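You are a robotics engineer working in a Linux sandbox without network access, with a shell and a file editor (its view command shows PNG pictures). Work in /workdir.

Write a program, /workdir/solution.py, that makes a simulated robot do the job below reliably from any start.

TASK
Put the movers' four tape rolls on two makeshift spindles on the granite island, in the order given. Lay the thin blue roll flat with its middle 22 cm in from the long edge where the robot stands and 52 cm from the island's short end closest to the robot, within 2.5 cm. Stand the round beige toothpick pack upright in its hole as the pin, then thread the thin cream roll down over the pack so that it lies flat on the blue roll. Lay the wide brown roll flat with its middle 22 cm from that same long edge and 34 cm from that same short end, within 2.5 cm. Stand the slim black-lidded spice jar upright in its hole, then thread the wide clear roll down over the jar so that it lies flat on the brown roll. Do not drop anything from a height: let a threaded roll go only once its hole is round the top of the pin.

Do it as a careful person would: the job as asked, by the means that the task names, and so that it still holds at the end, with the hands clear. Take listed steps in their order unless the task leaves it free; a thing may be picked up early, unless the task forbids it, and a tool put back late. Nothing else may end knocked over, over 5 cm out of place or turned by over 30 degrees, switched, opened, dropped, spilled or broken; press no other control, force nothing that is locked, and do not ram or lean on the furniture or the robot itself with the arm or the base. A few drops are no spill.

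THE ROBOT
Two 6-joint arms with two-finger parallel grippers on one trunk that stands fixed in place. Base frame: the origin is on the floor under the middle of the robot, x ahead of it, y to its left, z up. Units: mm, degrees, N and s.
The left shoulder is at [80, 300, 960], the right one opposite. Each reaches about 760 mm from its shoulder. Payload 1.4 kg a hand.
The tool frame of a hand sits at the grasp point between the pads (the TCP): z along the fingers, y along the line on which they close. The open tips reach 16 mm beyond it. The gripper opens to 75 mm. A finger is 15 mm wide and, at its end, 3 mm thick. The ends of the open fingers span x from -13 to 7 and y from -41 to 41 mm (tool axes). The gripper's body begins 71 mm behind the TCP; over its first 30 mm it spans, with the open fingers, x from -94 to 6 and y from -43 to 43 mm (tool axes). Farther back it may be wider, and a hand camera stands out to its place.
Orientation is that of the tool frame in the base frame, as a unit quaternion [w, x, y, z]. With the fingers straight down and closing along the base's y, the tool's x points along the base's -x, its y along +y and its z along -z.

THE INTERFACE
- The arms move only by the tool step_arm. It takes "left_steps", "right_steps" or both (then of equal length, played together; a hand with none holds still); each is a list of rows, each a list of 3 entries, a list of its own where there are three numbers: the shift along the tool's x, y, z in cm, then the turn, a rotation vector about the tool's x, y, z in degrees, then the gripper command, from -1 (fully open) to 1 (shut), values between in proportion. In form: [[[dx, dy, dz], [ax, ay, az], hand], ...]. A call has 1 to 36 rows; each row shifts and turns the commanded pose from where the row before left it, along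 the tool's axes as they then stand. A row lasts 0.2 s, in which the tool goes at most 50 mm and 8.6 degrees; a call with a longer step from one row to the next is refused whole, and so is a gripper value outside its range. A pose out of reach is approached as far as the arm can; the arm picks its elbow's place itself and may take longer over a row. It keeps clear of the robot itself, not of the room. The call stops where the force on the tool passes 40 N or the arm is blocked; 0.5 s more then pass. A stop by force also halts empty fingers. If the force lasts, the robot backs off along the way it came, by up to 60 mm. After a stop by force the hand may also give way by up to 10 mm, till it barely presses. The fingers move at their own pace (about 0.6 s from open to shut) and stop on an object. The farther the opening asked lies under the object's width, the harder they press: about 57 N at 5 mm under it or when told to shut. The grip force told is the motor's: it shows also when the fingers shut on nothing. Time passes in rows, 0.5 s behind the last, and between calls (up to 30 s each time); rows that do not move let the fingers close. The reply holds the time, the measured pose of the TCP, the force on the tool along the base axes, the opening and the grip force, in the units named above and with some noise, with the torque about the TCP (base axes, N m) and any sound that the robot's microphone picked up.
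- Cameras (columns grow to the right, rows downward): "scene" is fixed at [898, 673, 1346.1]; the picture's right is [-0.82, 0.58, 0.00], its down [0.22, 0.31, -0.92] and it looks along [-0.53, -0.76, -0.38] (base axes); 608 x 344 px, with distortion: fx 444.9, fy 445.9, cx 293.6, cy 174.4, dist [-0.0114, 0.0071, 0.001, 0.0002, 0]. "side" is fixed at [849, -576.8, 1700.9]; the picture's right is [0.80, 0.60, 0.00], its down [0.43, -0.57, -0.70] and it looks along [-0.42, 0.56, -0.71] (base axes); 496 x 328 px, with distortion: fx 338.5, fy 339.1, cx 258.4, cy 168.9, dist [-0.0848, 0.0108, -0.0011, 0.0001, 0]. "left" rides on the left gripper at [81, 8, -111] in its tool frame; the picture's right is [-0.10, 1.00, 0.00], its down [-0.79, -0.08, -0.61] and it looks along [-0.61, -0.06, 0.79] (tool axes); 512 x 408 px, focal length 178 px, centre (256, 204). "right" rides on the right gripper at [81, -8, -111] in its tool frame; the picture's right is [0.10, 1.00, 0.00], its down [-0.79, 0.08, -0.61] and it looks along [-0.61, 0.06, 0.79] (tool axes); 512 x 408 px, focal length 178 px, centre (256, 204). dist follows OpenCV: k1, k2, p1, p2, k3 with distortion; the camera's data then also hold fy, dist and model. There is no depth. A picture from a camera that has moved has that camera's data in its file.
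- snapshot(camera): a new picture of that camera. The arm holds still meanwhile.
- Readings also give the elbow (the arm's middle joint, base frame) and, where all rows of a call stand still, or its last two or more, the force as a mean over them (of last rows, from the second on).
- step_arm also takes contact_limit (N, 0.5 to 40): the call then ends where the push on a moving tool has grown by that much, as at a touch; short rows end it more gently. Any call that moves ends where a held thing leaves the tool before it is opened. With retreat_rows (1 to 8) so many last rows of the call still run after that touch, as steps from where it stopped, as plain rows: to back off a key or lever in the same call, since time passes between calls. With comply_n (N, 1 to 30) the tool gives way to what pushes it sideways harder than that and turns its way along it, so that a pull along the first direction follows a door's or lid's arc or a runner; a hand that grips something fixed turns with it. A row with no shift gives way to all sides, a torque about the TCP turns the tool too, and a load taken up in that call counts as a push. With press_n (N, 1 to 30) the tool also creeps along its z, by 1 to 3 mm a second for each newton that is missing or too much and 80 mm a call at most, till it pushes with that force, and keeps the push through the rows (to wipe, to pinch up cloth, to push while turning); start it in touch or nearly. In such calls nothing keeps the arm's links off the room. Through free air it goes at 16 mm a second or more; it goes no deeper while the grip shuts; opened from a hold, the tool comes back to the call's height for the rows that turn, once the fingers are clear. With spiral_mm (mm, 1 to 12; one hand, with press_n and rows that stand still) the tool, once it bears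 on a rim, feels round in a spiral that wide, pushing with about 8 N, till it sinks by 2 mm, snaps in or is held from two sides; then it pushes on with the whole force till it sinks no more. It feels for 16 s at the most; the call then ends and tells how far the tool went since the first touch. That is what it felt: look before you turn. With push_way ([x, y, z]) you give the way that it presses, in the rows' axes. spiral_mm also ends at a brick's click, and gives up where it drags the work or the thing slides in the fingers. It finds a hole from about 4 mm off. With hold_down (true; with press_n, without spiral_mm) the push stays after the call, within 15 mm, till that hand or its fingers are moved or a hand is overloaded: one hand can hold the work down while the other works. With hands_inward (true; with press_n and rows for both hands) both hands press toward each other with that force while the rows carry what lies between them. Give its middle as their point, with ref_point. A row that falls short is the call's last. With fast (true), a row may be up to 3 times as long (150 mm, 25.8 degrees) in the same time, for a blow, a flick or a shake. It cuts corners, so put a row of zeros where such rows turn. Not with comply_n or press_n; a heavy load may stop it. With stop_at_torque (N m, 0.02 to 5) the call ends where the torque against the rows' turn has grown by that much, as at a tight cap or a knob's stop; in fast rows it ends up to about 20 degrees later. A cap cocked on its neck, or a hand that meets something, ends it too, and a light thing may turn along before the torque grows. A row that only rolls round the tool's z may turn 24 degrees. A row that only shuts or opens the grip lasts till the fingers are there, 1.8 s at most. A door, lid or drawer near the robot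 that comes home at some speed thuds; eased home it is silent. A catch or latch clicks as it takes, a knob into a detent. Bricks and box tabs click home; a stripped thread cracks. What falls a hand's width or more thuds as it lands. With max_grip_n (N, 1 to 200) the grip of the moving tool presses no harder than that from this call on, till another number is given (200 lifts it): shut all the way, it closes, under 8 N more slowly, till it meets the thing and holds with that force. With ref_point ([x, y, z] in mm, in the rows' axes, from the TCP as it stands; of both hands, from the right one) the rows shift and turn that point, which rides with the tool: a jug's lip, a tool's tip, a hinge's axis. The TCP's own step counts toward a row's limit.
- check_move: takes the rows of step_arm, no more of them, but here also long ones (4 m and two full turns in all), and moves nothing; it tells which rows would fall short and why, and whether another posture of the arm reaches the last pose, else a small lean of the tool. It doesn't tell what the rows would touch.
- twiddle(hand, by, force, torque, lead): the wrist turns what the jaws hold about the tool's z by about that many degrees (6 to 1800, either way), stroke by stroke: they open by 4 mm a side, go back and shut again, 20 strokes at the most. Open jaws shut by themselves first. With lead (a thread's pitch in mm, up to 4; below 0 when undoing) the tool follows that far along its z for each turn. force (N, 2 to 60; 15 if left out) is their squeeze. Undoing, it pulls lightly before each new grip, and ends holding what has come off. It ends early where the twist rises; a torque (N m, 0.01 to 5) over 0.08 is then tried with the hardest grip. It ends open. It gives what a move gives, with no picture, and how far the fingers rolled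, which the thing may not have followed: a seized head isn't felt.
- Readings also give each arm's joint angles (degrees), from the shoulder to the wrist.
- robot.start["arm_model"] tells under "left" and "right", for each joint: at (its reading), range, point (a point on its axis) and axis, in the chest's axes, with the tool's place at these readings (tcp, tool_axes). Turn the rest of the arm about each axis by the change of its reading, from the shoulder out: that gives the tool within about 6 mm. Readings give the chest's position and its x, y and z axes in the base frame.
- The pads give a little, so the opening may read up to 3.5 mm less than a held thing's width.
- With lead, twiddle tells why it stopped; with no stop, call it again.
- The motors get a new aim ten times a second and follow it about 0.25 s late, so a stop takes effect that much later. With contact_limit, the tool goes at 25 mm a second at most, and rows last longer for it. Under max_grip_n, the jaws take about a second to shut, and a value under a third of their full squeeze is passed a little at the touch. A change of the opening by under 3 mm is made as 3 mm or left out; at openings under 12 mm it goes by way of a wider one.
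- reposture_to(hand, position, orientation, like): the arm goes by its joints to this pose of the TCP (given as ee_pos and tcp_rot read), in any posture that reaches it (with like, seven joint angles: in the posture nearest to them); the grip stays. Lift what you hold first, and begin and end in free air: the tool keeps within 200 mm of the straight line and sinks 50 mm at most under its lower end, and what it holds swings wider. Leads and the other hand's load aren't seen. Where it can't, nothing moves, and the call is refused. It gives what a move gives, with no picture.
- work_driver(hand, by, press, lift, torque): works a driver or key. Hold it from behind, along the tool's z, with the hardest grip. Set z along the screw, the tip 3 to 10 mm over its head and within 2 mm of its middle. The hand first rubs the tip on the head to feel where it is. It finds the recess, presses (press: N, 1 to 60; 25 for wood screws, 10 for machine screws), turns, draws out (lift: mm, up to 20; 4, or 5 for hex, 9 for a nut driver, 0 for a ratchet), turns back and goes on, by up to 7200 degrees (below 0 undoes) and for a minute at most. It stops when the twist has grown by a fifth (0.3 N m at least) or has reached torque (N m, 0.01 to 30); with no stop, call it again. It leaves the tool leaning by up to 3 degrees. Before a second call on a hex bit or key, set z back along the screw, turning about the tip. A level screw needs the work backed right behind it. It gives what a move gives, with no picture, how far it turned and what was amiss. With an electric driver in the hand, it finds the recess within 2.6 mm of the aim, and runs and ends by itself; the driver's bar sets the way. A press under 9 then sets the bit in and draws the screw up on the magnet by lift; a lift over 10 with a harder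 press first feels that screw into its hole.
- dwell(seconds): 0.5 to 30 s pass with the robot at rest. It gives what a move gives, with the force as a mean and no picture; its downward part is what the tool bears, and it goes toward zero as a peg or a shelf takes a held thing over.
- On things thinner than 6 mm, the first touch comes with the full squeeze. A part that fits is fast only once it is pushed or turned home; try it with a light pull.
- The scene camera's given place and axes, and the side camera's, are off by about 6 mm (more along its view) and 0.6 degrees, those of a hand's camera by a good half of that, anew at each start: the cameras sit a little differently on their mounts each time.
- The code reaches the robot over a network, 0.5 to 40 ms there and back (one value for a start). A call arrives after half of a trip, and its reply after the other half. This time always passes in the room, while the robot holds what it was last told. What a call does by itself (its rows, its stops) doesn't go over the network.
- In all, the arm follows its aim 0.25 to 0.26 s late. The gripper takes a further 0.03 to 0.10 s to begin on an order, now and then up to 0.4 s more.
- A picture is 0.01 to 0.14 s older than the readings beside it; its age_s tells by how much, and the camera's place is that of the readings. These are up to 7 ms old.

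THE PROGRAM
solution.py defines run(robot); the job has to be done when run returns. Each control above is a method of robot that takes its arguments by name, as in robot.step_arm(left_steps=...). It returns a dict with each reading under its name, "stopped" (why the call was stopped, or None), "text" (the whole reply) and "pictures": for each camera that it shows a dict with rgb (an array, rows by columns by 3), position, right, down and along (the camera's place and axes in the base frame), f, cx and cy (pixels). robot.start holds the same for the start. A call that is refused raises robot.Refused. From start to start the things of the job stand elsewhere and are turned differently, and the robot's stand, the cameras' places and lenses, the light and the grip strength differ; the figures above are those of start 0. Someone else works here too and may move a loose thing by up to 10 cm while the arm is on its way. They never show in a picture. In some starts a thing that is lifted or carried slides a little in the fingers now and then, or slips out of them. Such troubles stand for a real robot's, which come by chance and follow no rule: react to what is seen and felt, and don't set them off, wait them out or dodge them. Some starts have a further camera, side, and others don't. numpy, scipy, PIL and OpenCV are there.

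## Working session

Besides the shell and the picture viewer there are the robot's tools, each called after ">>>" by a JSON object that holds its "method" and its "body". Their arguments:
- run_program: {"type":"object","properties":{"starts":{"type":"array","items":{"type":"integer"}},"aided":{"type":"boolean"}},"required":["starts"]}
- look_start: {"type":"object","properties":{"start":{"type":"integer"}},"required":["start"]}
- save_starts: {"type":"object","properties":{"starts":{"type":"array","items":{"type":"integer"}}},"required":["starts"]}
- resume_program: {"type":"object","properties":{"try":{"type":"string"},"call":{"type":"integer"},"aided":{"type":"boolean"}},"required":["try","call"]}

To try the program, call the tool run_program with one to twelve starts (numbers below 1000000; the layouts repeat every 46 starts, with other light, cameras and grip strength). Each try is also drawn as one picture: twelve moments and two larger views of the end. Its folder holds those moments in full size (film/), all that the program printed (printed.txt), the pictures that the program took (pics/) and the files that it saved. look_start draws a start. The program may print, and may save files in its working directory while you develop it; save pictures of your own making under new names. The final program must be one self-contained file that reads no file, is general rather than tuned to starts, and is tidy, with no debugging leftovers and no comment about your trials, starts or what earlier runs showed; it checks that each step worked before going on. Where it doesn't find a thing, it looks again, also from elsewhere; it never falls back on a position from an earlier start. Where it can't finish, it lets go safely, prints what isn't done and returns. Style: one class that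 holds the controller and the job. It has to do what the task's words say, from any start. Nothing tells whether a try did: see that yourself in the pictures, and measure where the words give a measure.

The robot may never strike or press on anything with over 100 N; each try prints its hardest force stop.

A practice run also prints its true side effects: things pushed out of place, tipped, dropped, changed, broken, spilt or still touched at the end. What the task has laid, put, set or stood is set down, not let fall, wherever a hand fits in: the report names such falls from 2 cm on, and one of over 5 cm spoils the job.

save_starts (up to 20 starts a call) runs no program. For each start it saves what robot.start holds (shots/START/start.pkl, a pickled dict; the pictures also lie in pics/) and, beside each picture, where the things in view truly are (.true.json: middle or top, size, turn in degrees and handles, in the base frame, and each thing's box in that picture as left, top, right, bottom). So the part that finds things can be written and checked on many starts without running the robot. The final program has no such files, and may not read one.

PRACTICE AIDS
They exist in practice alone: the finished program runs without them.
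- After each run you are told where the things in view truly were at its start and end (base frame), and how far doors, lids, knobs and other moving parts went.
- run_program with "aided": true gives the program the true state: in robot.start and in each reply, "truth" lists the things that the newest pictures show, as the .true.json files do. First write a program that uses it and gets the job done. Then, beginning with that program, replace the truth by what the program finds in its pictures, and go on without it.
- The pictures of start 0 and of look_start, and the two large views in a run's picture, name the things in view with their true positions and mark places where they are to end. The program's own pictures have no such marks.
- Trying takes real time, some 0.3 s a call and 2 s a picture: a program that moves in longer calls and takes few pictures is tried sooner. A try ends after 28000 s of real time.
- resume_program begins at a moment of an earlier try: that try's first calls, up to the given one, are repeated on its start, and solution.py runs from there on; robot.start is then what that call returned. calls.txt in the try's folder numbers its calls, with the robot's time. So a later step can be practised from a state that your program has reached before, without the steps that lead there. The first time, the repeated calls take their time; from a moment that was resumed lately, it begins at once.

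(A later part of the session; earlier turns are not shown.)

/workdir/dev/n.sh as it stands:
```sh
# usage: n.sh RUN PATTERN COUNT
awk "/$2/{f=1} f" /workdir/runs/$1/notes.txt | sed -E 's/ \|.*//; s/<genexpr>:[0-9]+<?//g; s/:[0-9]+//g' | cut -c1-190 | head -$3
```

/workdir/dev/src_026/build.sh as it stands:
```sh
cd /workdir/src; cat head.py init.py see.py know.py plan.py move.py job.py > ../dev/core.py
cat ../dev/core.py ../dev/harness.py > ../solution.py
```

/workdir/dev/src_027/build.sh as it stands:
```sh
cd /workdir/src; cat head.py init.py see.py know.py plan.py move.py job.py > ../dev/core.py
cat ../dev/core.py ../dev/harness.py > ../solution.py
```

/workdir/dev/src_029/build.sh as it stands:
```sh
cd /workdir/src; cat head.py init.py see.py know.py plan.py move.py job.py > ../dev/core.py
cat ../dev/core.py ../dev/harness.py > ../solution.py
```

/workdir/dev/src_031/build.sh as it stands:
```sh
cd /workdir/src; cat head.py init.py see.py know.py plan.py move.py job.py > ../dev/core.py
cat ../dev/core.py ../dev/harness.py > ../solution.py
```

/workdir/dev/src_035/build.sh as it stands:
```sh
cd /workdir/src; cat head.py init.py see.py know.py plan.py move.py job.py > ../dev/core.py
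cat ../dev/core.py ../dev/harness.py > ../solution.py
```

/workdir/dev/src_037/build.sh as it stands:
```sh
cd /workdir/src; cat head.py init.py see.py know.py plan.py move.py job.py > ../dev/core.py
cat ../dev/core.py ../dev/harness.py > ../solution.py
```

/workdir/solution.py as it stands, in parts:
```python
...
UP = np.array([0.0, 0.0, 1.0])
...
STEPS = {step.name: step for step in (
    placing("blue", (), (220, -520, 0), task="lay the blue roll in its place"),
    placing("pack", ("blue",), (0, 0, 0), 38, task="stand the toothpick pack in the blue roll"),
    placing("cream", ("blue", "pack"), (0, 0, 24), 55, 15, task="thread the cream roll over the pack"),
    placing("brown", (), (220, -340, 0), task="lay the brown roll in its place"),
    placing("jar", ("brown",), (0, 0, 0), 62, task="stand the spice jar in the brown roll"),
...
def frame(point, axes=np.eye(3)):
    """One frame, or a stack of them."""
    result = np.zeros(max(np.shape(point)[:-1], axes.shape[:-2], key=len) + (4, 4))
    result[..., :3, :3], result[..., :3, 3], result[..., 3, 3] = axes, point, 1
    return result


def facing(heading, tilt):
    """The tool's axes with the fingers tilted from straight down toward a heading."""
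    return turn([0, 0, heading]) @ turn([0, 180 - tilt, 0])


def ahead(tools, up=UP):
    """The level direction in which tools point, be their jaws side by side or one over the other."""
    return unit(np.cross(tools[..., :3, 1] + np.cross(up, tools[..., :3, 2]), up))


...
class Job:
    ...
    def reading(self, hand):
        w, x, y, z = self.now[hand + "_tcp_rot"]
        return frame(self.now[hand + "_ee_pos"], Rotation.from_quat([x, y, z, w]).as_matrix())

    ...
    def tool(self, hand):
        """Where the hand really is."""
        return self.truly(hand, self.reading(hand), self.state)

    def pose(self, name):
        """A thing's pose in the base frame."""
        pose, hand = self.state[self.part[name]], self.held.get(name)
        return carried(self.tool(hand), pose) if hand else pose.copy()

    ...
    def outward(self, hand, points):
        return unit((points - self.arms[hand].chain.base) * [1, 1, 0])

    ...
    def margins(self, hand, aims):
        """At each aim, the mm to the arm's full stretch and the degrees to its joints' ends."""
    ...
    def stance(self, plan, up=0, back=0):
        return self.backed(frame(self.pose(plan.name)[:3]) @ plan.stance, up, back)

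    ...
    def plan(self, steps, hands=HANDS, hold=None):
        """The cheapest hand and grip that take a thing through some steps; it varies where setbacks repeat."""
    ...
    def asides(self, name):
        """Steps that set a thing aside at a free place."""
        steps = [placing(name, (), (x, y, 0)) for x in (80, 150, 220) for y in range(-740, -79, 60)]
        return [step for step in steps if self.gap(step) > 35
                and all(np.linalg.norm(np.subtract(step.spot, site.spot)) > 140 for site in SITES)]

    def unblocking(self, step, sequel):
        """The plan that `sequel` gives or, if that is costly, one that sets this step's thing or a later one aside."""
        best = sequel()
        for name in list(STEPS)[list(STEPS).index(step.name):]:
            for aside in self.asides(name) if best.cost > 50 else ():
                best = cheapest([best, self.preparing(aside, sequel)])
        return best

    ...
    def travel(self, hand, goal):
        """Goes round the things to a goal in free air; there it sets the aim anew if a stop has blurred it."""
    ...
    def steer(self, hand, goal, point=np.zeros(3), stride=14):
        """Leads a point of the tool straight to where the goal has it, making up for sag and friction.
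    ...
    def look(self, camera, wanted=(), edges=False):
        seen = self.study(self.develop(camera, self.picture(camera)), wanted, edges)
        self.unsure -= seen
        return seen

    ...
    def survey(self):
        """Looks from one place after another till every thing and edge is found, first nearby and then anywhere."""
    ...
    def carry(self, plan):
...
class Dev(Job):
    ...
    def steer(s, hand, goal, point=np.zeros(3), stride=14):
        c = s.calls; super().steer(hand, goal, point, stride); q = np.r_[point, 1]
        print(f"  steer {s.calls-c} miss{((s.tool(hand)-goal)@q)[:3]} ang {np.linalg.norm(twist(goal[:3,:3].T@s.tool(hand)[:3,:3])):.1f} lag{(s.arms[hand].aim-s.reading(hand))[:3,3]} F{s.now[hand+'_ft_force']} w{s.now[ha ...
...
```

```bash
cd /workdir; sh dev/n.sh 040_start87 'PICK jar' 16; tail -n +8 runs/040_start87/moves.txt | head -34 | cut -c1-150; sh dev/n.sh 040_start41 'PICK jar' 22;  sh dev/n.sh 040_start38 'PICK jar' 22
```

```text
PICK jar left cost 165 tilt 86 off [ 0.   0.  92.6] at [784.9  44.9 914. ] to [ 463.2 -250.7  914. ] body aside True t=12.5 call 8
  #4 look left pick H[-4.   3.9 -1.4  2.  -0.9 -4.8] jar[ 3.4 -0.9 -0.3]t0
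  steer 8 miss[ 0.   0.1 -1.5] ang 0.2 lag[-0.9 -1.   1. ] F[-4.6, 1.6, -0.7] w75.0
  #5 look left pick H[-4.6  3.6 -2.4  1.5 -0.7 -5. ] jar[ 3.7 -1.4 -0.3]t0
  steer 5 miss[-21.9   7.6   1.8] ang 0.3 lag[ 0.5 -0.5 -8.5] F[-3.7, 0.8, 1.0] w75.0
  #6 look left close_in H[-5.5  2.7 -2.4  1.3 -0.6 -4.9] jar[ 3.8 -1.3 -0.3]t0
  CLOSE past -7.7 plan 92.6 86.0 true 94.3 86.1
  REPLY close jar [-23.7  -1.3   1.7] margin 7.5 7.1 H [-5.5  2.7 -2.4  1.3 -0.6 -4.9]
  jaws 0 0.0 35.9
Setback: the fingers have not caught the jar
  jaws 20 20.1 0.1
  steer 4 miss[-18.5   6.3  -1.8] ang 0.2 lag[-3.7  0.1 14.8] F[1.8, -0.3, -2.3] w20.1
  resync
  #7 look scene survey H[ 7.2  0.3  0.4 -0.1 -0.3 -0.4] jar[-58.3  27.7  27.7]t90
  #8 look side survey H[ 1.6 -2.5 -0.1  0.4  0.1  0. ] jar[-58.3  27.9  27.7]t90
  #9 look left survey H[-4.   3.9  4.   0.8 -1.9 -4.9] jar[-57.9  27.6  27.7]t90
10 19.5 left aim [ 684.4   75.9 1084.4] at [ 682.3   77.8 1085. ] [20.4, 36.0, 0.0, 71.9, -11.6, 91.8, -4.8] [-5.9, 1.2, -1.3] 75.0
12 21.4 left aim [ 737.5   58.4 1035. ] at [ 735.9   60.  1037.5] [20.5, 52.8, 0.0, 54.7, -12.4, 93.0, -4.8] [-6.3, 2.3, -1.1] 75.0
13 22.3 left aim [ 738.3   57.6 1027.8] at [ 737.6   59.  1037.7] [20.6, 53.3, 0.0, 54.8, -13.8, 93.0, -4.8] [-3.9, 0.9, 0.5] 75.0
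14 23.4 left aim [ 738.2   57.1 1015.3] at [ 738.3   58.4 1025.3] [20.6, 54.0, 0.0, 56.2, -15.8, 93.0, -4.8] [-0.5, 0.3, 1.6] 75.0
15 24.4 left aim [ 737.4   57.1 1013.7] at [ 737.8   58.8 1020.9] [20.6, 53.9, 0.0, 57.2, -16.6, 93.0, -4.8] [1.5, 0.3, 1.9] 75.0
16 25.3 left aim [ 737.1   56.7 1014.5] at [ 737.7   58.5 1020.8] [20.6, 53.9, 0.0, 57.2, -16.6, 93.0, -4.8] [0.2, 0.7, 2.0] 75.0
17 26.2 left aim [ 736.9   56.7 1015.7] at [ 737.6   58.3 1020.8] [20.6, 53.9, 0.0, 57.1, -16.6, 93.0, -4.8] [-1.3, 0.5, 1.7] 75.0
18 27.1 left aim [ 736.8   56.8 1017.4] at [ 737.6   58.1 1020.8] [20.6, 53.9, 0.0, 57.1, -16.6, 93.0, -4.8] [-2.8, 1.8, -0.4] 75.0
19 28.1 left aim [ 736.7   57.1 1019.9] at [ 737.6   58.1 1020.6] [20.6, 53.9, 0.0, 57.1, -16.4, 93.0, -4.8] [-4.6, 2.0, -0.2] 75.0
20 29.0 left aim [ 736.6   57.5 1022.5] at [ 737.5   58.5 1021.5] [20.6, 54.0, 0.0, 56.7, -15.8, 93.0, -4.8] [-4.6, 1.6, -0.7] 75.0
21 29.7 left aim [ 736.6   57.5 1022.5] at [ 737.5   58.4 1021.6] [20.6, 53.9, 0.0, 56.6, -15.8, 93.0, -4.8] [-4.1, 2.6, -2.0] 75.0
23 31.1 left aim [ 747.2   53.8 1020. ] at [ 747.2   54.7 1028.7] [20.6, 57.0, 0.0, 50.1, -13.1, 93.0, -4.8] [0.8, 0.6, 0.9] 75.0
24 32.3 left aim [ 758.6   50.1 1010.8] at [ 757.9   51.6 1016.9] [20.5, 61.8, 0.0, 43.3, -10.9, 93.0, -4.8] [-8.3, 2.9, -1.0] 75.0
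25 33.2 left aim [ 767.1   46.9 1008.3] at [ 766.6   48.1 1014.7] [20.6, 66.6, 0.0, 34.4, -6.7, 93.0, -4.8] [-7.9, 2.8, -0.8] 75.0
26 34.1 left aim [ 768.1   46.8 1005.8] at [ 768.    47.3 1013.6] [20.6, 67.5, 0.0, 33.0, -6.3, 93.0, -4.8] [-5.6, 1.9, 0.1] 75.0
27 35.0 left aim [ 769.    47.1 1002.3] at [ 768.5   47.6 1010.8] [20.5, 67.7, 0.0, 33.1, -6.4, 93.0, -4.8] [-3.7, 0.8, 1.0] 75.0
28 35.8 left aim [ 769.    47.1 1002.3] at [ 768.5   47.6 1010.7] [20.5, 67.7, 0.0, 33.1, -6.4, 93.0, -4.8] [-4.5, 2.3, 1.2] 75.0
30 37.8 left aim [ 769.    47.1 1002.3] at [ 768.6   48.  1010.1] [20.6, 67.8, 0.0, 33.1, -6.4, 93.3, -4.8] [-3.5, 1.8, 0.3] 0.0
31 39.1 left aim [ 769.    47.1 1002.3] at [ 768.6   48.  1010. ] [20.6, 67.8, 0.0, 33.1, -6.4, 93.3, -4.8] [-3.9, 2.0, 0.1] 20.1
32 40.4 left aim [ 764.3   48.8 1024.4] at [ 766.3   48.8 1005.1] [20.6, 67.8, 0.0, 32.4, -3.8, 93.3, -4.8] [-1.2, 0.1, -2.7] 20.1
33 42.0 left aim [ 756.    51.7 1061.9] at [ 759.    51.8 1052.3] [20.6, 63.1, 0.0, 33.2, -2.2, 93.3, -4.8] [8.0, -3.0, -0.4] 20.1
34 43.3 left aim [ 748.6   54.  1084. ] at [ 752.    54.3 1068.6] [20.6, 60.8, 0.0, 33.1, 0.8, 93.3, -4.8] [1.9, -1.4, -1.7] 20.1
35 44.2 left aim [ 746.4   54.4 1089.4] at [ 750.1   54.3 1074.6] [20.6, 60.3, 0.0, 32.7, 1.7, 93.3, -4.8] [1.8, -0.3, -2.3] 20.1
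36 49.0 left aim [ 335.5  397.3 1092.2] at [ 336.8  397.3 1090.4] [-23.6, -6.5, 0.0, 86.6, 74.8, 73.2, -38.8] [0.1, -1.3, -1.2] 20.1
40 51.4 left aim [ 335.5  397.3 1092.2] at [ 336.7  397.6 1090.4] [-23.7, -6.5, 0.0, 86.6, 74.8, 73.2, -38.9] [0.2, -0.4, -0.4] 20.1
42 52.6 right aim [ 330. -400. 1087.] at [ 329.9 -400.2 1087.8] [-26.5, -7.5, 0.0, 88.3, 74.4, 70.4, -37.1] [-1.0, 1.0, -1.3] 75.0
44 55.9 left aim [ 423.9  165.9 1118. ] at [ 423.1  165.7 1117.8] [22.1, 11.9, 0.0, 62.2, 73.0, 94.5, 1.0] [-3.4, 1.6, -3.3] 20.1
45 56.6 left aim [ 423.9  165.9 1118. ] at [ 423.1  165.8 1117.9] [22.1, 11.9, 0.0, 62.2, 73.0, 94.5, 1.0] [-3.1, 2.0, -3.9] 20.1
47 59.9 left aim [ 336.3  397.1 1081.1] at [ 337.4  399.6 1083.6] [-24.1, -7.6, 0.0, 89.5, 72.2, 72.8, -39.7] [1.3, -0.3, 1.9] 20.1
48 62.8 right aim [ 422.9 -166.2 1117. ] at [ 422.1 -167.1 1117.8] [20.6, 11.1, 0.0, 63.4, 72.3, 92.9, 7.5] [-3.0, -2.9, -4.0] 75.0
49 63.5 right aim [ 422.9 -166.2 1117. ] at [ 422.1 -167.  1117.8] [20.5, 11.1, 0.0, 63.4, 72.3, 92.8, 7.5] [-1.7, -1.4, -2.3] 75.0
51 66.8 right aim [ 333.3 -398.6 1080.4] at [ 333.7 -400.  1083.3] [-25.6, -6.7, 0.0, 88.5, 73.5, 72.1, -33.9] [3.0, 0.7, 3.0] 75.0
52 69.2 left aim [ 365.9  597.  1086.2] at [ 365.   596.8 1087.8] [-49.5, 18.5, 0.0, 61.7, 70.5, 66.3, -43.3] [-2.7, -4.0, -3.1] 20.1
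53 69.9 left aim [ 365.9  597.  1086.2] at [ 365.   596.8 1087.8] [-49.5, 18.5, 0.0, 61.7, 70.5, 66.3, -43.3] [-1.9, -4.6, -3.4] 20.1
PICK jar left cost 134 tilt 86 off [ 0.   0.  92.6] at [782.6  46.9 914. ] to [ 463.6 -250.2  914. ] body aside True t=12.7 call 8
  #4 look left pick H[-4.   4.1 -1.4  1.6 -0.7 -4.6] jar[ 2.   0.4 -0.3]t0
  steer 7 miss[ 0.2 -0.4 -2.9] ang 0.4 lag[-1.3 -1.5  4.4] F[-11.0, 4.7, -2.1] w75.0
  #5 look left pick H[-4.9  3.5 -2.   1.1 -0.2 -4.6] jar[ 2.8  0.1 -0.3]t0
  steer 6 miss[-18.1   7.2   0.1] ang 0.7 lag[-1.2 -2.1 -9.7] F[6.3, -2.0, 0.9] w75.0
  #6 look left close_in H[-6.2  2.9 -1.5  1.  -0.2 -4.6] jar[ 2.7 -0.  -0.3]t0
  CLOSE past -4.5 plan 92.6 86.0 true 92.9 86.1
  REPLY close jar [-20.5  -0.9   0.2] margin 7.4 6.1 H [-6.2  2.9 -1.5  1.  -0.2 -4.6]
  jaws 0 39.4 53.4
  steer 7 miss[-1.4  0.2 -3.9] ang 1.4 lag[-0.8 -0.3 38.9] F[0.6, -0.5, -2.8] w39.4
  steer 4 miss[ 0.2 -0.7  1.2] ang 0.3 lag[-1. -1. 36.] F[8.0, -1.8, -1.1] w39.4
  #7 look left draw_in<carry H[-4.   2.3 -3.4  1.  -0.  -4.7] jar[ 4.1 -2.8 -1.3]t2
  steer 5 miss[-1.3  0.5 -1.4] ang 1.2 lag[ 0.2 -1.6 20. ] F[2.6, -1.3, -0.3] w39.4
  RELEASE jar [239.6 -52.5  -1. ] tilt 1.1
  jaws 64 64.3 0.1
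  steer 2 miss[-1.5  0.1  0.3] ang 0.5 lag[-2.5 -0.  14.4] F[1.9, -0.2, -1.0] w64.3
  #8 look left release<release H[-3.7  1.9 -2.8  1.  -0.3 -4.8] jar[ 2.5 -1.4 -2. ]t0
  LIES jar [239.4 -52.3  -1.6] False
  steer 6 miss[-0.5  0.3 -0.9] ang 0.2 lag[-2.6  0.3  9.1] F[5.9, -3.1, 0.8] w64.3
  resync
Not done: lay the blue roll in its place; stand the toothpick pack in the blue roll; thread the cream roll over the pack; lay the brown roll in its place; stand the spice jar in the brown ro
END {'blue': [471.0, -129.0, 914.0], 'brown': [496.0, 113.0, 914.0], 'clear': [544.0, 262.0, 914.0], 'jar': [735.0, 60.0, 912.0], 'cream': [675.0, -269.0, 914.0], 'pack': [755.0, -159.0, 914
PICK jar left cost 159 tilt 86 off [ 0.   0.  92.6] at [770. -11. 914.] to [464.6 -68.9 914. ] body aside True t=12.6 call 8
  #4 look left pick H[  2.2   4.4 -15.6  -0.6   3.5   0.5] jar[-0.2 -1.  -0.2]t0
  steer 2 miss[ 0.3 -0.4 -0.1] ang 0.9 lag[-0.6 -2.1 -8.6] F[-7.1, 3.6, 0.4] w75.0
  #5 look left pick H[  2.3   4.  -18.5  -0.7   3.5   0.4] jar[-0.4 -1.2 -0.2]t0
  steer 7 miss[-13.9   6.2   3.1] ang 1.3 lag[  0.3  -0.8 -21.9] F[-2.2, 1.5, 2.6] w75.0
  #6 look left close_in H[ -1.    4.8 -19.6  -0.4   3.1   0.4] jar[-0.7 -1.  -0.3]t0
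  CLOSE past -2.2 plan 92.6 86.0 true 94.8 87.6
  REPLY close jar [-18.2  -0.7   2.1] margin 7.7 7.5 H [ -1.    4.8 -19.6  -0.4   3.1   0.4]
  jaws 0 39.4 52.9
  steer 7 miss[ 1.3  0.3 -3.4] ang 1.1 lag[ 0.1 -1.5 20.2] F[-14.5, 6.5, -3.0] w39.4
  steer 9 miss[-0.6  0.2 -1.8] ang 1.0 lag[ 0.5  0.7 27. ] F[5.4, -2.3, -0.9] w39.4
  #7 look left draw_in<carry H[  2.8   2.8 -20.8  -0.5   3.3   0.3] jar[ 0.3 -0.6 -1.5]t2
  steer 2 miss[-0.4  0.2  0.6] ang 0.3 lag[ 0.9  0.6 24.8] F[5.0, -0.4, -0.3] w39.4
  RELEASE jar [ 295.  -130.1    0.7] tilt 3.1
  jaws 64 64.5 0.1
  steer 5 miss[-0.4  0.6 -0.2] ang 1.2 lag[-2.4  1.2 10.1] F[6.9, -4.3, 0.4] w64.5
  #8 look left release<release H[  2.9   3.2 -19.1  -0.6   3.2   0.2] jar[-1.  -1.1 -1. ]t0
  LIES jar [ 294.1 -131.1   -0.7] False
  steer 3 miss[ 0.2 -0.1  1.3] ang 0.2 lag[-2.3  0.4 12.8] F[-0.8, 0.9, -2.3] w64.5
  resync
Not done: lay the blue roll in its place; stand the toothpick pack in the blue roll; thread the cream roll over the pack; lay the brown roll in its place; stand the spice jar in the brown ro
END {'blue': [509.0, -186.0, 914.0], 'brown': [425.0, 137.0, 914.0], 'clear': [570.0, 309.0, 914.0], 'jar': [719.0, 6.0, 913.0], 'cream': [618.0, -313.0, 914.0], 'pack': [700.0, -203.0, 914.
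```

```bash
cd /workdir; cat > dev/inject_stretch.py <<'E'


class Dev(Dev):
    def work(s):
        global SPARE
        s.survey()
        hand = 'left'
        while True:
            aside = min(s.asides('jar'), key=lambda a: s.plan([a]).cost)
            p = s.unblocking(STEPS['brown'], lambda: s.plan([aside], [hand]))
            if p.name == 'jar': break
            s.carry(p)
        o = s.outward(hand, s.pose('jar')[:3]); h = np.degrees(np.arctan2(o[1], o[0]))
        s.arms[hand].jaws, s.arms[hand].hold = 75, 'body'
        for tilt, z in ((86, 92.6), (90, 99)):
            SPARE = 7
            p.stance = frame(z * UP, facing(h, tilt))
            s.travel(hand, s.stance(p, 70, 110)); s.look(hand)
            s.travel(hand, s.stance(p, 15, 55)); s.steer(hand, s.stance(p, 15, 55)); s.look(hand)
            for SPARE in (7, 5, 3.5, 2, 1):
                for _ in range(2):
                    s.steer(hand, s.stance(p)); s.look(hand)
                f = ahead(p.stance); d = [f, np.cross(UP, f), UP] @ (s.tool(hand) - s.stance(p))[:3, 3]
                print('  REPLY', tilt, SPARE, d + [16, 0, 0], round(np.degrees(np.arccos(-s.tool(hand)[2, 2])), 1), s.margins(hand, s.reading(hand))[0].round(1), s.now['left_joint angles'][3], (s.arms[hand].aim - s.reading(hand))[2, 3].round(), s.state[s.part[hand]][:3])
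            s.steer(hand, s.stance(p, 15, 55))
        SPARE = 7
E
sh src/build.sh; cat dev/inject_stretch.py >> solution.py
```

```text
(no output)
```

>>> {"method": "run_program", "body": {"starts": [84,87,7,15], "aided": true}}

```text
start 84: the program ran to its end; ended at 106 s after 115 calls; force stops 0; side effects: none; picture: runs/041_start84/film.png
truly, at the start (base frame, mm): masking tape roll middle [510.0, -186.0, 926.0], turned -86.0 degrees; near corner of the island top [540.0, 0.0, 914.0], turned -90.0 degrees; toothpick pack middle [700.0, -203.0, 947.0], turned -90.0 degrees; masking tape roll middle [620.0, -313.0, 926.0], turned -90.0 degrees; packing tape roll middle [424.0, 134.0, 938.0], turned 173.0 degrees; paprika jar middle [767.0, -13.0, 964.0], turned -91.0 degrees; packing tape roll middle [569.0, 306.0, 938.0], turned 39.0 degrees; cutlery top drawer middle [599.0, 90.0, 769.0], slid to 0.0 (shut 0.0, open 430.0); toddler drawer middle [597.0, -610.0, 768.0], slid to 0.0 (shut 0.0, open 430.0)
truly, at the end (base frame, mm): masking tape roll middle [510.0, -186.0, 926.0], turned -86.0 degrees; near corner of the island top [540.0, 0.0, 914.0], turned -90.0 degrees; toothpick pack middle [700.0, -203.0, 947.0], turned -90.0 degrees; masking tape roll middle [620.0, -313.0, 926.0], turned -90.0 degrees; packing tape roll middle [424.0, 134.0, 938.0], turned 173.0 degrees; paprika jar middle [767.0, -13.0, 964.0], turned -91.0 degrees; packing tape roll middle [569.0, 306.0, 938.0], turned 39.0 degrees; drinking glass middle [720.0, -500.0, 969.0], turned -90.0 degrees
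truly, parts that move: cutlery top drawer slides from 0 (shut) to 430 (open) mm: 0 at the start, 0 to 0 on the way, 0 at the end; toddler drawer slides from 0 (shut) to 430 (open) mm: 0 at the start, 0 to 0 on the way, 0 at the end
LY 86 3.5 [-1.2 -0.6  3.8] 88.7 7.2 33.0 -23.0 [ -1.    6.8 -19.2]
  REPLY 86 2 [-1.4 -0.6  3.9] 88.7 7.2 33.0 -23.0 [ -1.1   6.9 -19.1]
  REPLY 86 1 [-1.4 -0.5  3.9] 88.8 7.2 33.0 -23.0 [ -1.2   6.9 -19.1]
  REPLY 90 7 [ 0.5 -1.6  2.2] 91.2 7.9 33.8 -22.0 [ -2.1   5.  -19.8]
  REPLY 90 5 [ 0.7 -2.   2.3] 91.2 7.9 33.8 -22.0 [ -2.1   4.6 -19.7]
  REPLY 90 3.5 [ 0.7 -2.   2.4] 91.2 8.0 33.8 -22.0 [ -2.    4.6 -19.7]
  REPLY 90 2 [ 1.4 -2.   2.3] 91.2 8.0 33.8 -22.0 [ -1.3   4.3 -19.8]
  REPLY 90 1 [ 1.2 -1.9  2.3] 91.1 8.0 33.8 -22.0 [ -1.5   4.4 -19.8]
Not done: lay the blue roll in its place; stand the toothpick pack in the blue roll; thread the cream roll over the pack; lay the brown roll in its place; stand the spice jar in the brown roll; thread the clear roll over the jar
VERDICT mask(-90,-96,12) mask(20,-223,12) toot(100,-113,33) pack(-176,44,24) pack(-31,216,24) papr(167,-103,50)

start 87: the program ran to its end; ended at 104 s after 115 calls; force stops 0; side effects: none; picture: runs/041_start87/film.png
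truly, at the start (base frame, mm): masking tape roll middle [470.0, -131.0, 926.0], turned 78.0 degrees; near corner of the island top [540.0, 0.0, 914.0], turned -90.0 degrees; toothpick pack middle [754.0, -160.0, 947.0], turned -90.0 degrees; masking tape roll middle [674.0, -270.0, 926.0], turned -90.0 degrees; packing tape roll middle [493.0, 110.0, 938.0], turned 78.0 degrees; paprika jar middle [782.0, 45.0, 964.0], turned 8.0 degrees; packing tape roll middle [541.0, 260.0, 938.0], turned 28.0 degrees; cutlery top drawer middle [599.0, 90.0, 769.0], slid to 0.0 (shut 0.0, open 430.0); toddler drawer middle [597.0, -610.0, 768.0], slid to 0.0 (shut 0.0, open 430.0)
truly, at the end (base frame, mm): masking tape roll middle [470.0, -131.0, 926.0], turned 78.0 degrees; near corner of the island top [540.0, 0.0, 914.0], turned -90.0 degrees; toothpick pack middle [754.0, -160.0, 947.0], turned -90.0 degrees; masking tape roll middle [674.0, -270.0, 926.0], turned -90.0 degrees; packing tape roll middle [493.0, 110.0, 938.0], turned 78.0 degrees; paprika jar middle [782.0, 45.0, 964.0], turned 8.0 degrees; packing tape roll middle [541.0, 260.0, 938.0], turned 28.0 degrees; drinking glass middle [720.0, -500.0, 969.0], turned -90.0 degrees
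truly, parts that move: cutlery top drawer slides from 0 (shut) to 430 (open) mm: 0 at the start, 0 to 0 on the way, 0 at the end; toddler drawer slides from 0 (shut) to 430 (open) mm: 0 at the start, 0 to 0 on the way, 0 at the end
 -4.0 [-5.9  1.3 -2.3]
  REPLY 86 3.5 [-3.5  0.4 -1.4] 85.9 4.1 28.6 -7.0 [-6.   1.2 -2.4]
  REPLY 86 2 [-1.3  0.3 -1. ] 86.1 2.3 25.2 -5.0 [-6.1  1.4 -2.4]
  REPLY 86 1 [-0.5  0.7  0.3] 85.8 1.1 21.2 -6.0 [-6.1  1.3 -2.4]
  REPLY 90 7 [-0.7  0.1  4.1] 91.5 8.2 34.3 -20.0 [-6.4  1.  -2.1]
  REPLY 90 5 [-0.6  0.1  4.2] 91.4 8.1 34.3 -20.0 [-6.3  1.1 -2. ]
  REPLY 90 3.5 [-0.5 -0.1  4.1] 91.5 8.2 34.3 -20.0 [-6.3  1.2 -2.1]
  REPLY 90 2 [-0.6 -0.   4.2] 91.5 8.1 34.3 -20.0 [-6.4  1.5 -2. ]
  REPLY 90 1 [-0.5 -0.   4.2] 91.4 8.2 34.3 -20.0 [-6.3  1.7 -2.1]
Not done: lay the blue roll in its place; stand the toothpick pack in the blue roll; thread the cream roll over the pack; lay the brown roll in its place; stand the spice jar in the brown roll; thread the clear roll over the jar
VERDICT mask(-130,-41,12) mask(74,-180,12) toot(154,-70,33) pack(-107,20,24) pack(-59,170,24) papr(182,-45,50)

start 7: the program ran to its end; ended at 139 s after 151 calls; force stops 0; side effects: none; picture: runs/041_start7/film.png
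truly, at the start (base frame, mm): masking tape roll middle [502.0, -157.0, 926.0], turned 6.0 degrees; near corner of the island top [540.0, 0.0, 914.0], turned -90.0 degrees; toothpick pack middle [700.0, -116.0, 947.0], turned -90.0 degrees; masking tape roll middle [614.0, -304.0, 926.0], turned -146.0 degrees; packing tape roll middle [598.0, 192.0, 938.0], turned -91.0 degrees; paprika jar middle [829.0, 267.0, 964.0], turned -116.0 degrees; packing tape roll middle [620.0, 314.0, 938.0], turned -90.0 degrees; cutlery top drawer middle [599.0, 90.0, 769.0], slid to 0.0 (shut 0.0, open 430.0); toddler drawer middle [597.0, -610.0, 768.0], slid to 0.0 (shut 0.0, open 430.0)
truly, at the end (base frame, mm): masking tape roll middle [502.0, -157.0, 926.0], turned 6.0 degrees; near corner of the island top [540.0, 0.0, 914.0], turned -90.0 degrees; toothpick pack middle [700.0, -116.0, 947.0], turned -90.0 degrees; masking tape roll middle [614.0, -304.0, 926.0], turned -146.0 degrees; packing tape roll middle [598.0, 192.0, 938.0], turned -91.0 degrees; paprika jar middle [829.0, 267.0, 964.0], turned -116.0 degrees; packing tape roll middle [464.0, 106.0, 938.0], turned -123.0 degrees; drinking glass middle [720.0, -500.0, 969.0], turned -90.0 degrees
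truly, parts that move: cutlery top drawer slides from 0 (shut) to 430 (open) mm: 0 at the start, 0 to 0 on the way, 0 at the end; toddler drawer slides from 0 (shut) to 430 (open) mm: 0 at the start, 0 to 0 on the way, 0 at the end; cutlery second drawer slides from 0 (shut) to 430 (open) mm: 0 at the start, 0 to 0 on the way, 0 at the end
REPLY 86 3.5 [-16.5   1.1   3. ] 87.6 5.1 29.4 -21.0 [-9.4  1.2 11.8]
  REPLY 86 2 [-16.6   1.2   3. ] 87.6 5.1 29.4 -21.0 [-9.5  1.2 11.8]
  REPLY 86 1 [-16.5   1.2   3. ] 87.6 5.1 29.4 -21.0 [-9.4  1.2 11.8]
  REPLY 90 7 [-13.2  -0.5   5.5] 91.9 7.9 33.3 -23.0 [-9.1  0.3 12.3]
  REPLY 90 5 [-13.   -0.6   5.5] 91.9 7.7 33.3 -23.0 [-9.1  0.2 12.2]
  REPLY 90 3.5 [-13.   -0.7   5.5] 91.9 7.7 33.3 -23.0 [-9.1  0.2 12.2]
  REPLY 90 2 [-13.2  -0.7   5.4] 92.1 7.8 33.3 -23.0 [-9.2  0.1 12.2]
  REPLY 90 1 [-13.4  -0.8   5.4] 92.1 7.8 33.3 -23.0 [-9.4  0.1 12.2]
Not done: lay the blue roll in its place; stand the toothpick pack in the blue roll; thread the cream roll over the pack; lay the brown roll in its place; stand the spice jar in the brown roll; thread the clear roll over the jar
VERDICT mask(-98,-67,12) mask(14,-214,12) toot(100,-26,33) pack(-2,102,24) pack(-136,16,24) papr(229,177,50)

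start 15: the program ran to its end; ended at 139 s after 158 calls; force stops 0; side effects: none; picture: runs/041_start15/film.png
truly, at the start (base frame, mm): masking tape roll middle [424.0, -304.0, 926.0], turned -177.0 degrees; near corner of the island top [540.0, -200.0, 914.0], turned -90.0 degrees; toothpick pack middle [700.0, -299.0, 947.0], turned -90.0 degrees; masking tape roll middle [582.0, -420.0, 926.0], turned 114.0 degrees; packing tape roll middle [447.0, 59.0, 938.0], turned -141.0 degrees; paprika jar middle [808.0, 113.0, 964.0], turned 86.0 degrees; packing tape roll middle [620.0, 131.0, 938.0], turned -90.0 degrees
truly, at the end (base frame, mm): masking tape roll middle [424.0, -304.0, 926.0], turned -177.0 degrees; near corner of the island top [540.0, -200.0, 914.0], turned -90.0 degrees; toothpick pack middle [700.0, -299.0, 947.0], turned -90.0 degrees; masking tape roll middle [582.0, -420.0, 926.0], turned 114.0 degrees; packing tape roll middle [447.0, 59.0, 938.0], turned -141.0 degrees; paprika jar middle [808.0, 113.0, 964.0], turned 86.0 degrees; packing tape roll middle [606.0, 84.0, 938.0], turned -103.0 degrees
truly, parts that move: cutlery top drawer slides from 0 (shut) to 430 (open) mm: 0 at the start, 0 to 0 on the way, 0 at the end
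   2.5] 87.9 8.2 33.9 -21.0 [-21.3   1.6  13.6]
  REPLY 86 2 [-31.6   1.5   2.4] 88.0 8.2 33.9 -21.0 [-21.3   1.9  13.5]
  REPLY 86 1 [-31.4   1.8   2.5] 88.0 8.1 33.9 -21.0 [-21.1   2.1  13.5]
  REPLY 90 7 [-27.4   0.5   3.2] 91.3 7.5 33.5 -22.0 [-22.4   3.6  13.7]
  REPLY 90 5 [-27.4   0.4   3.3] 91.3 7.5 33.4 -22.0 [-22.4   3.5  13.7]
  REPLY 90 3.5 [-27.4  -0.1   3.3] 91.3 7.5 33.4 -22.0 [-22.5   3.2  13.8]
  REPLY 90 2 [-27.1   0.4   3.4] 91.2 7.4 33.4 -22.0 [-22.2   3.5  13.8]
  REPLY 90 1 [-27.4   0.2   3.1] 91.2 7.4 33.4 -22.0 [-22.4   3.4  13.5]
Not done: lay the blue roll in its place; stand the toothpick pack in the blue roll; thread the cream roll over the pack; lay the brown roll in its place; stand the spice jar in the brown roll; thread the clear roll over the jar
VERDICT mask(-176,-14,12) mask(-18,-130,12) toot(100,-9,33) pack(-153,169,24) pack(6,194,24) papr(208,223,50)
```

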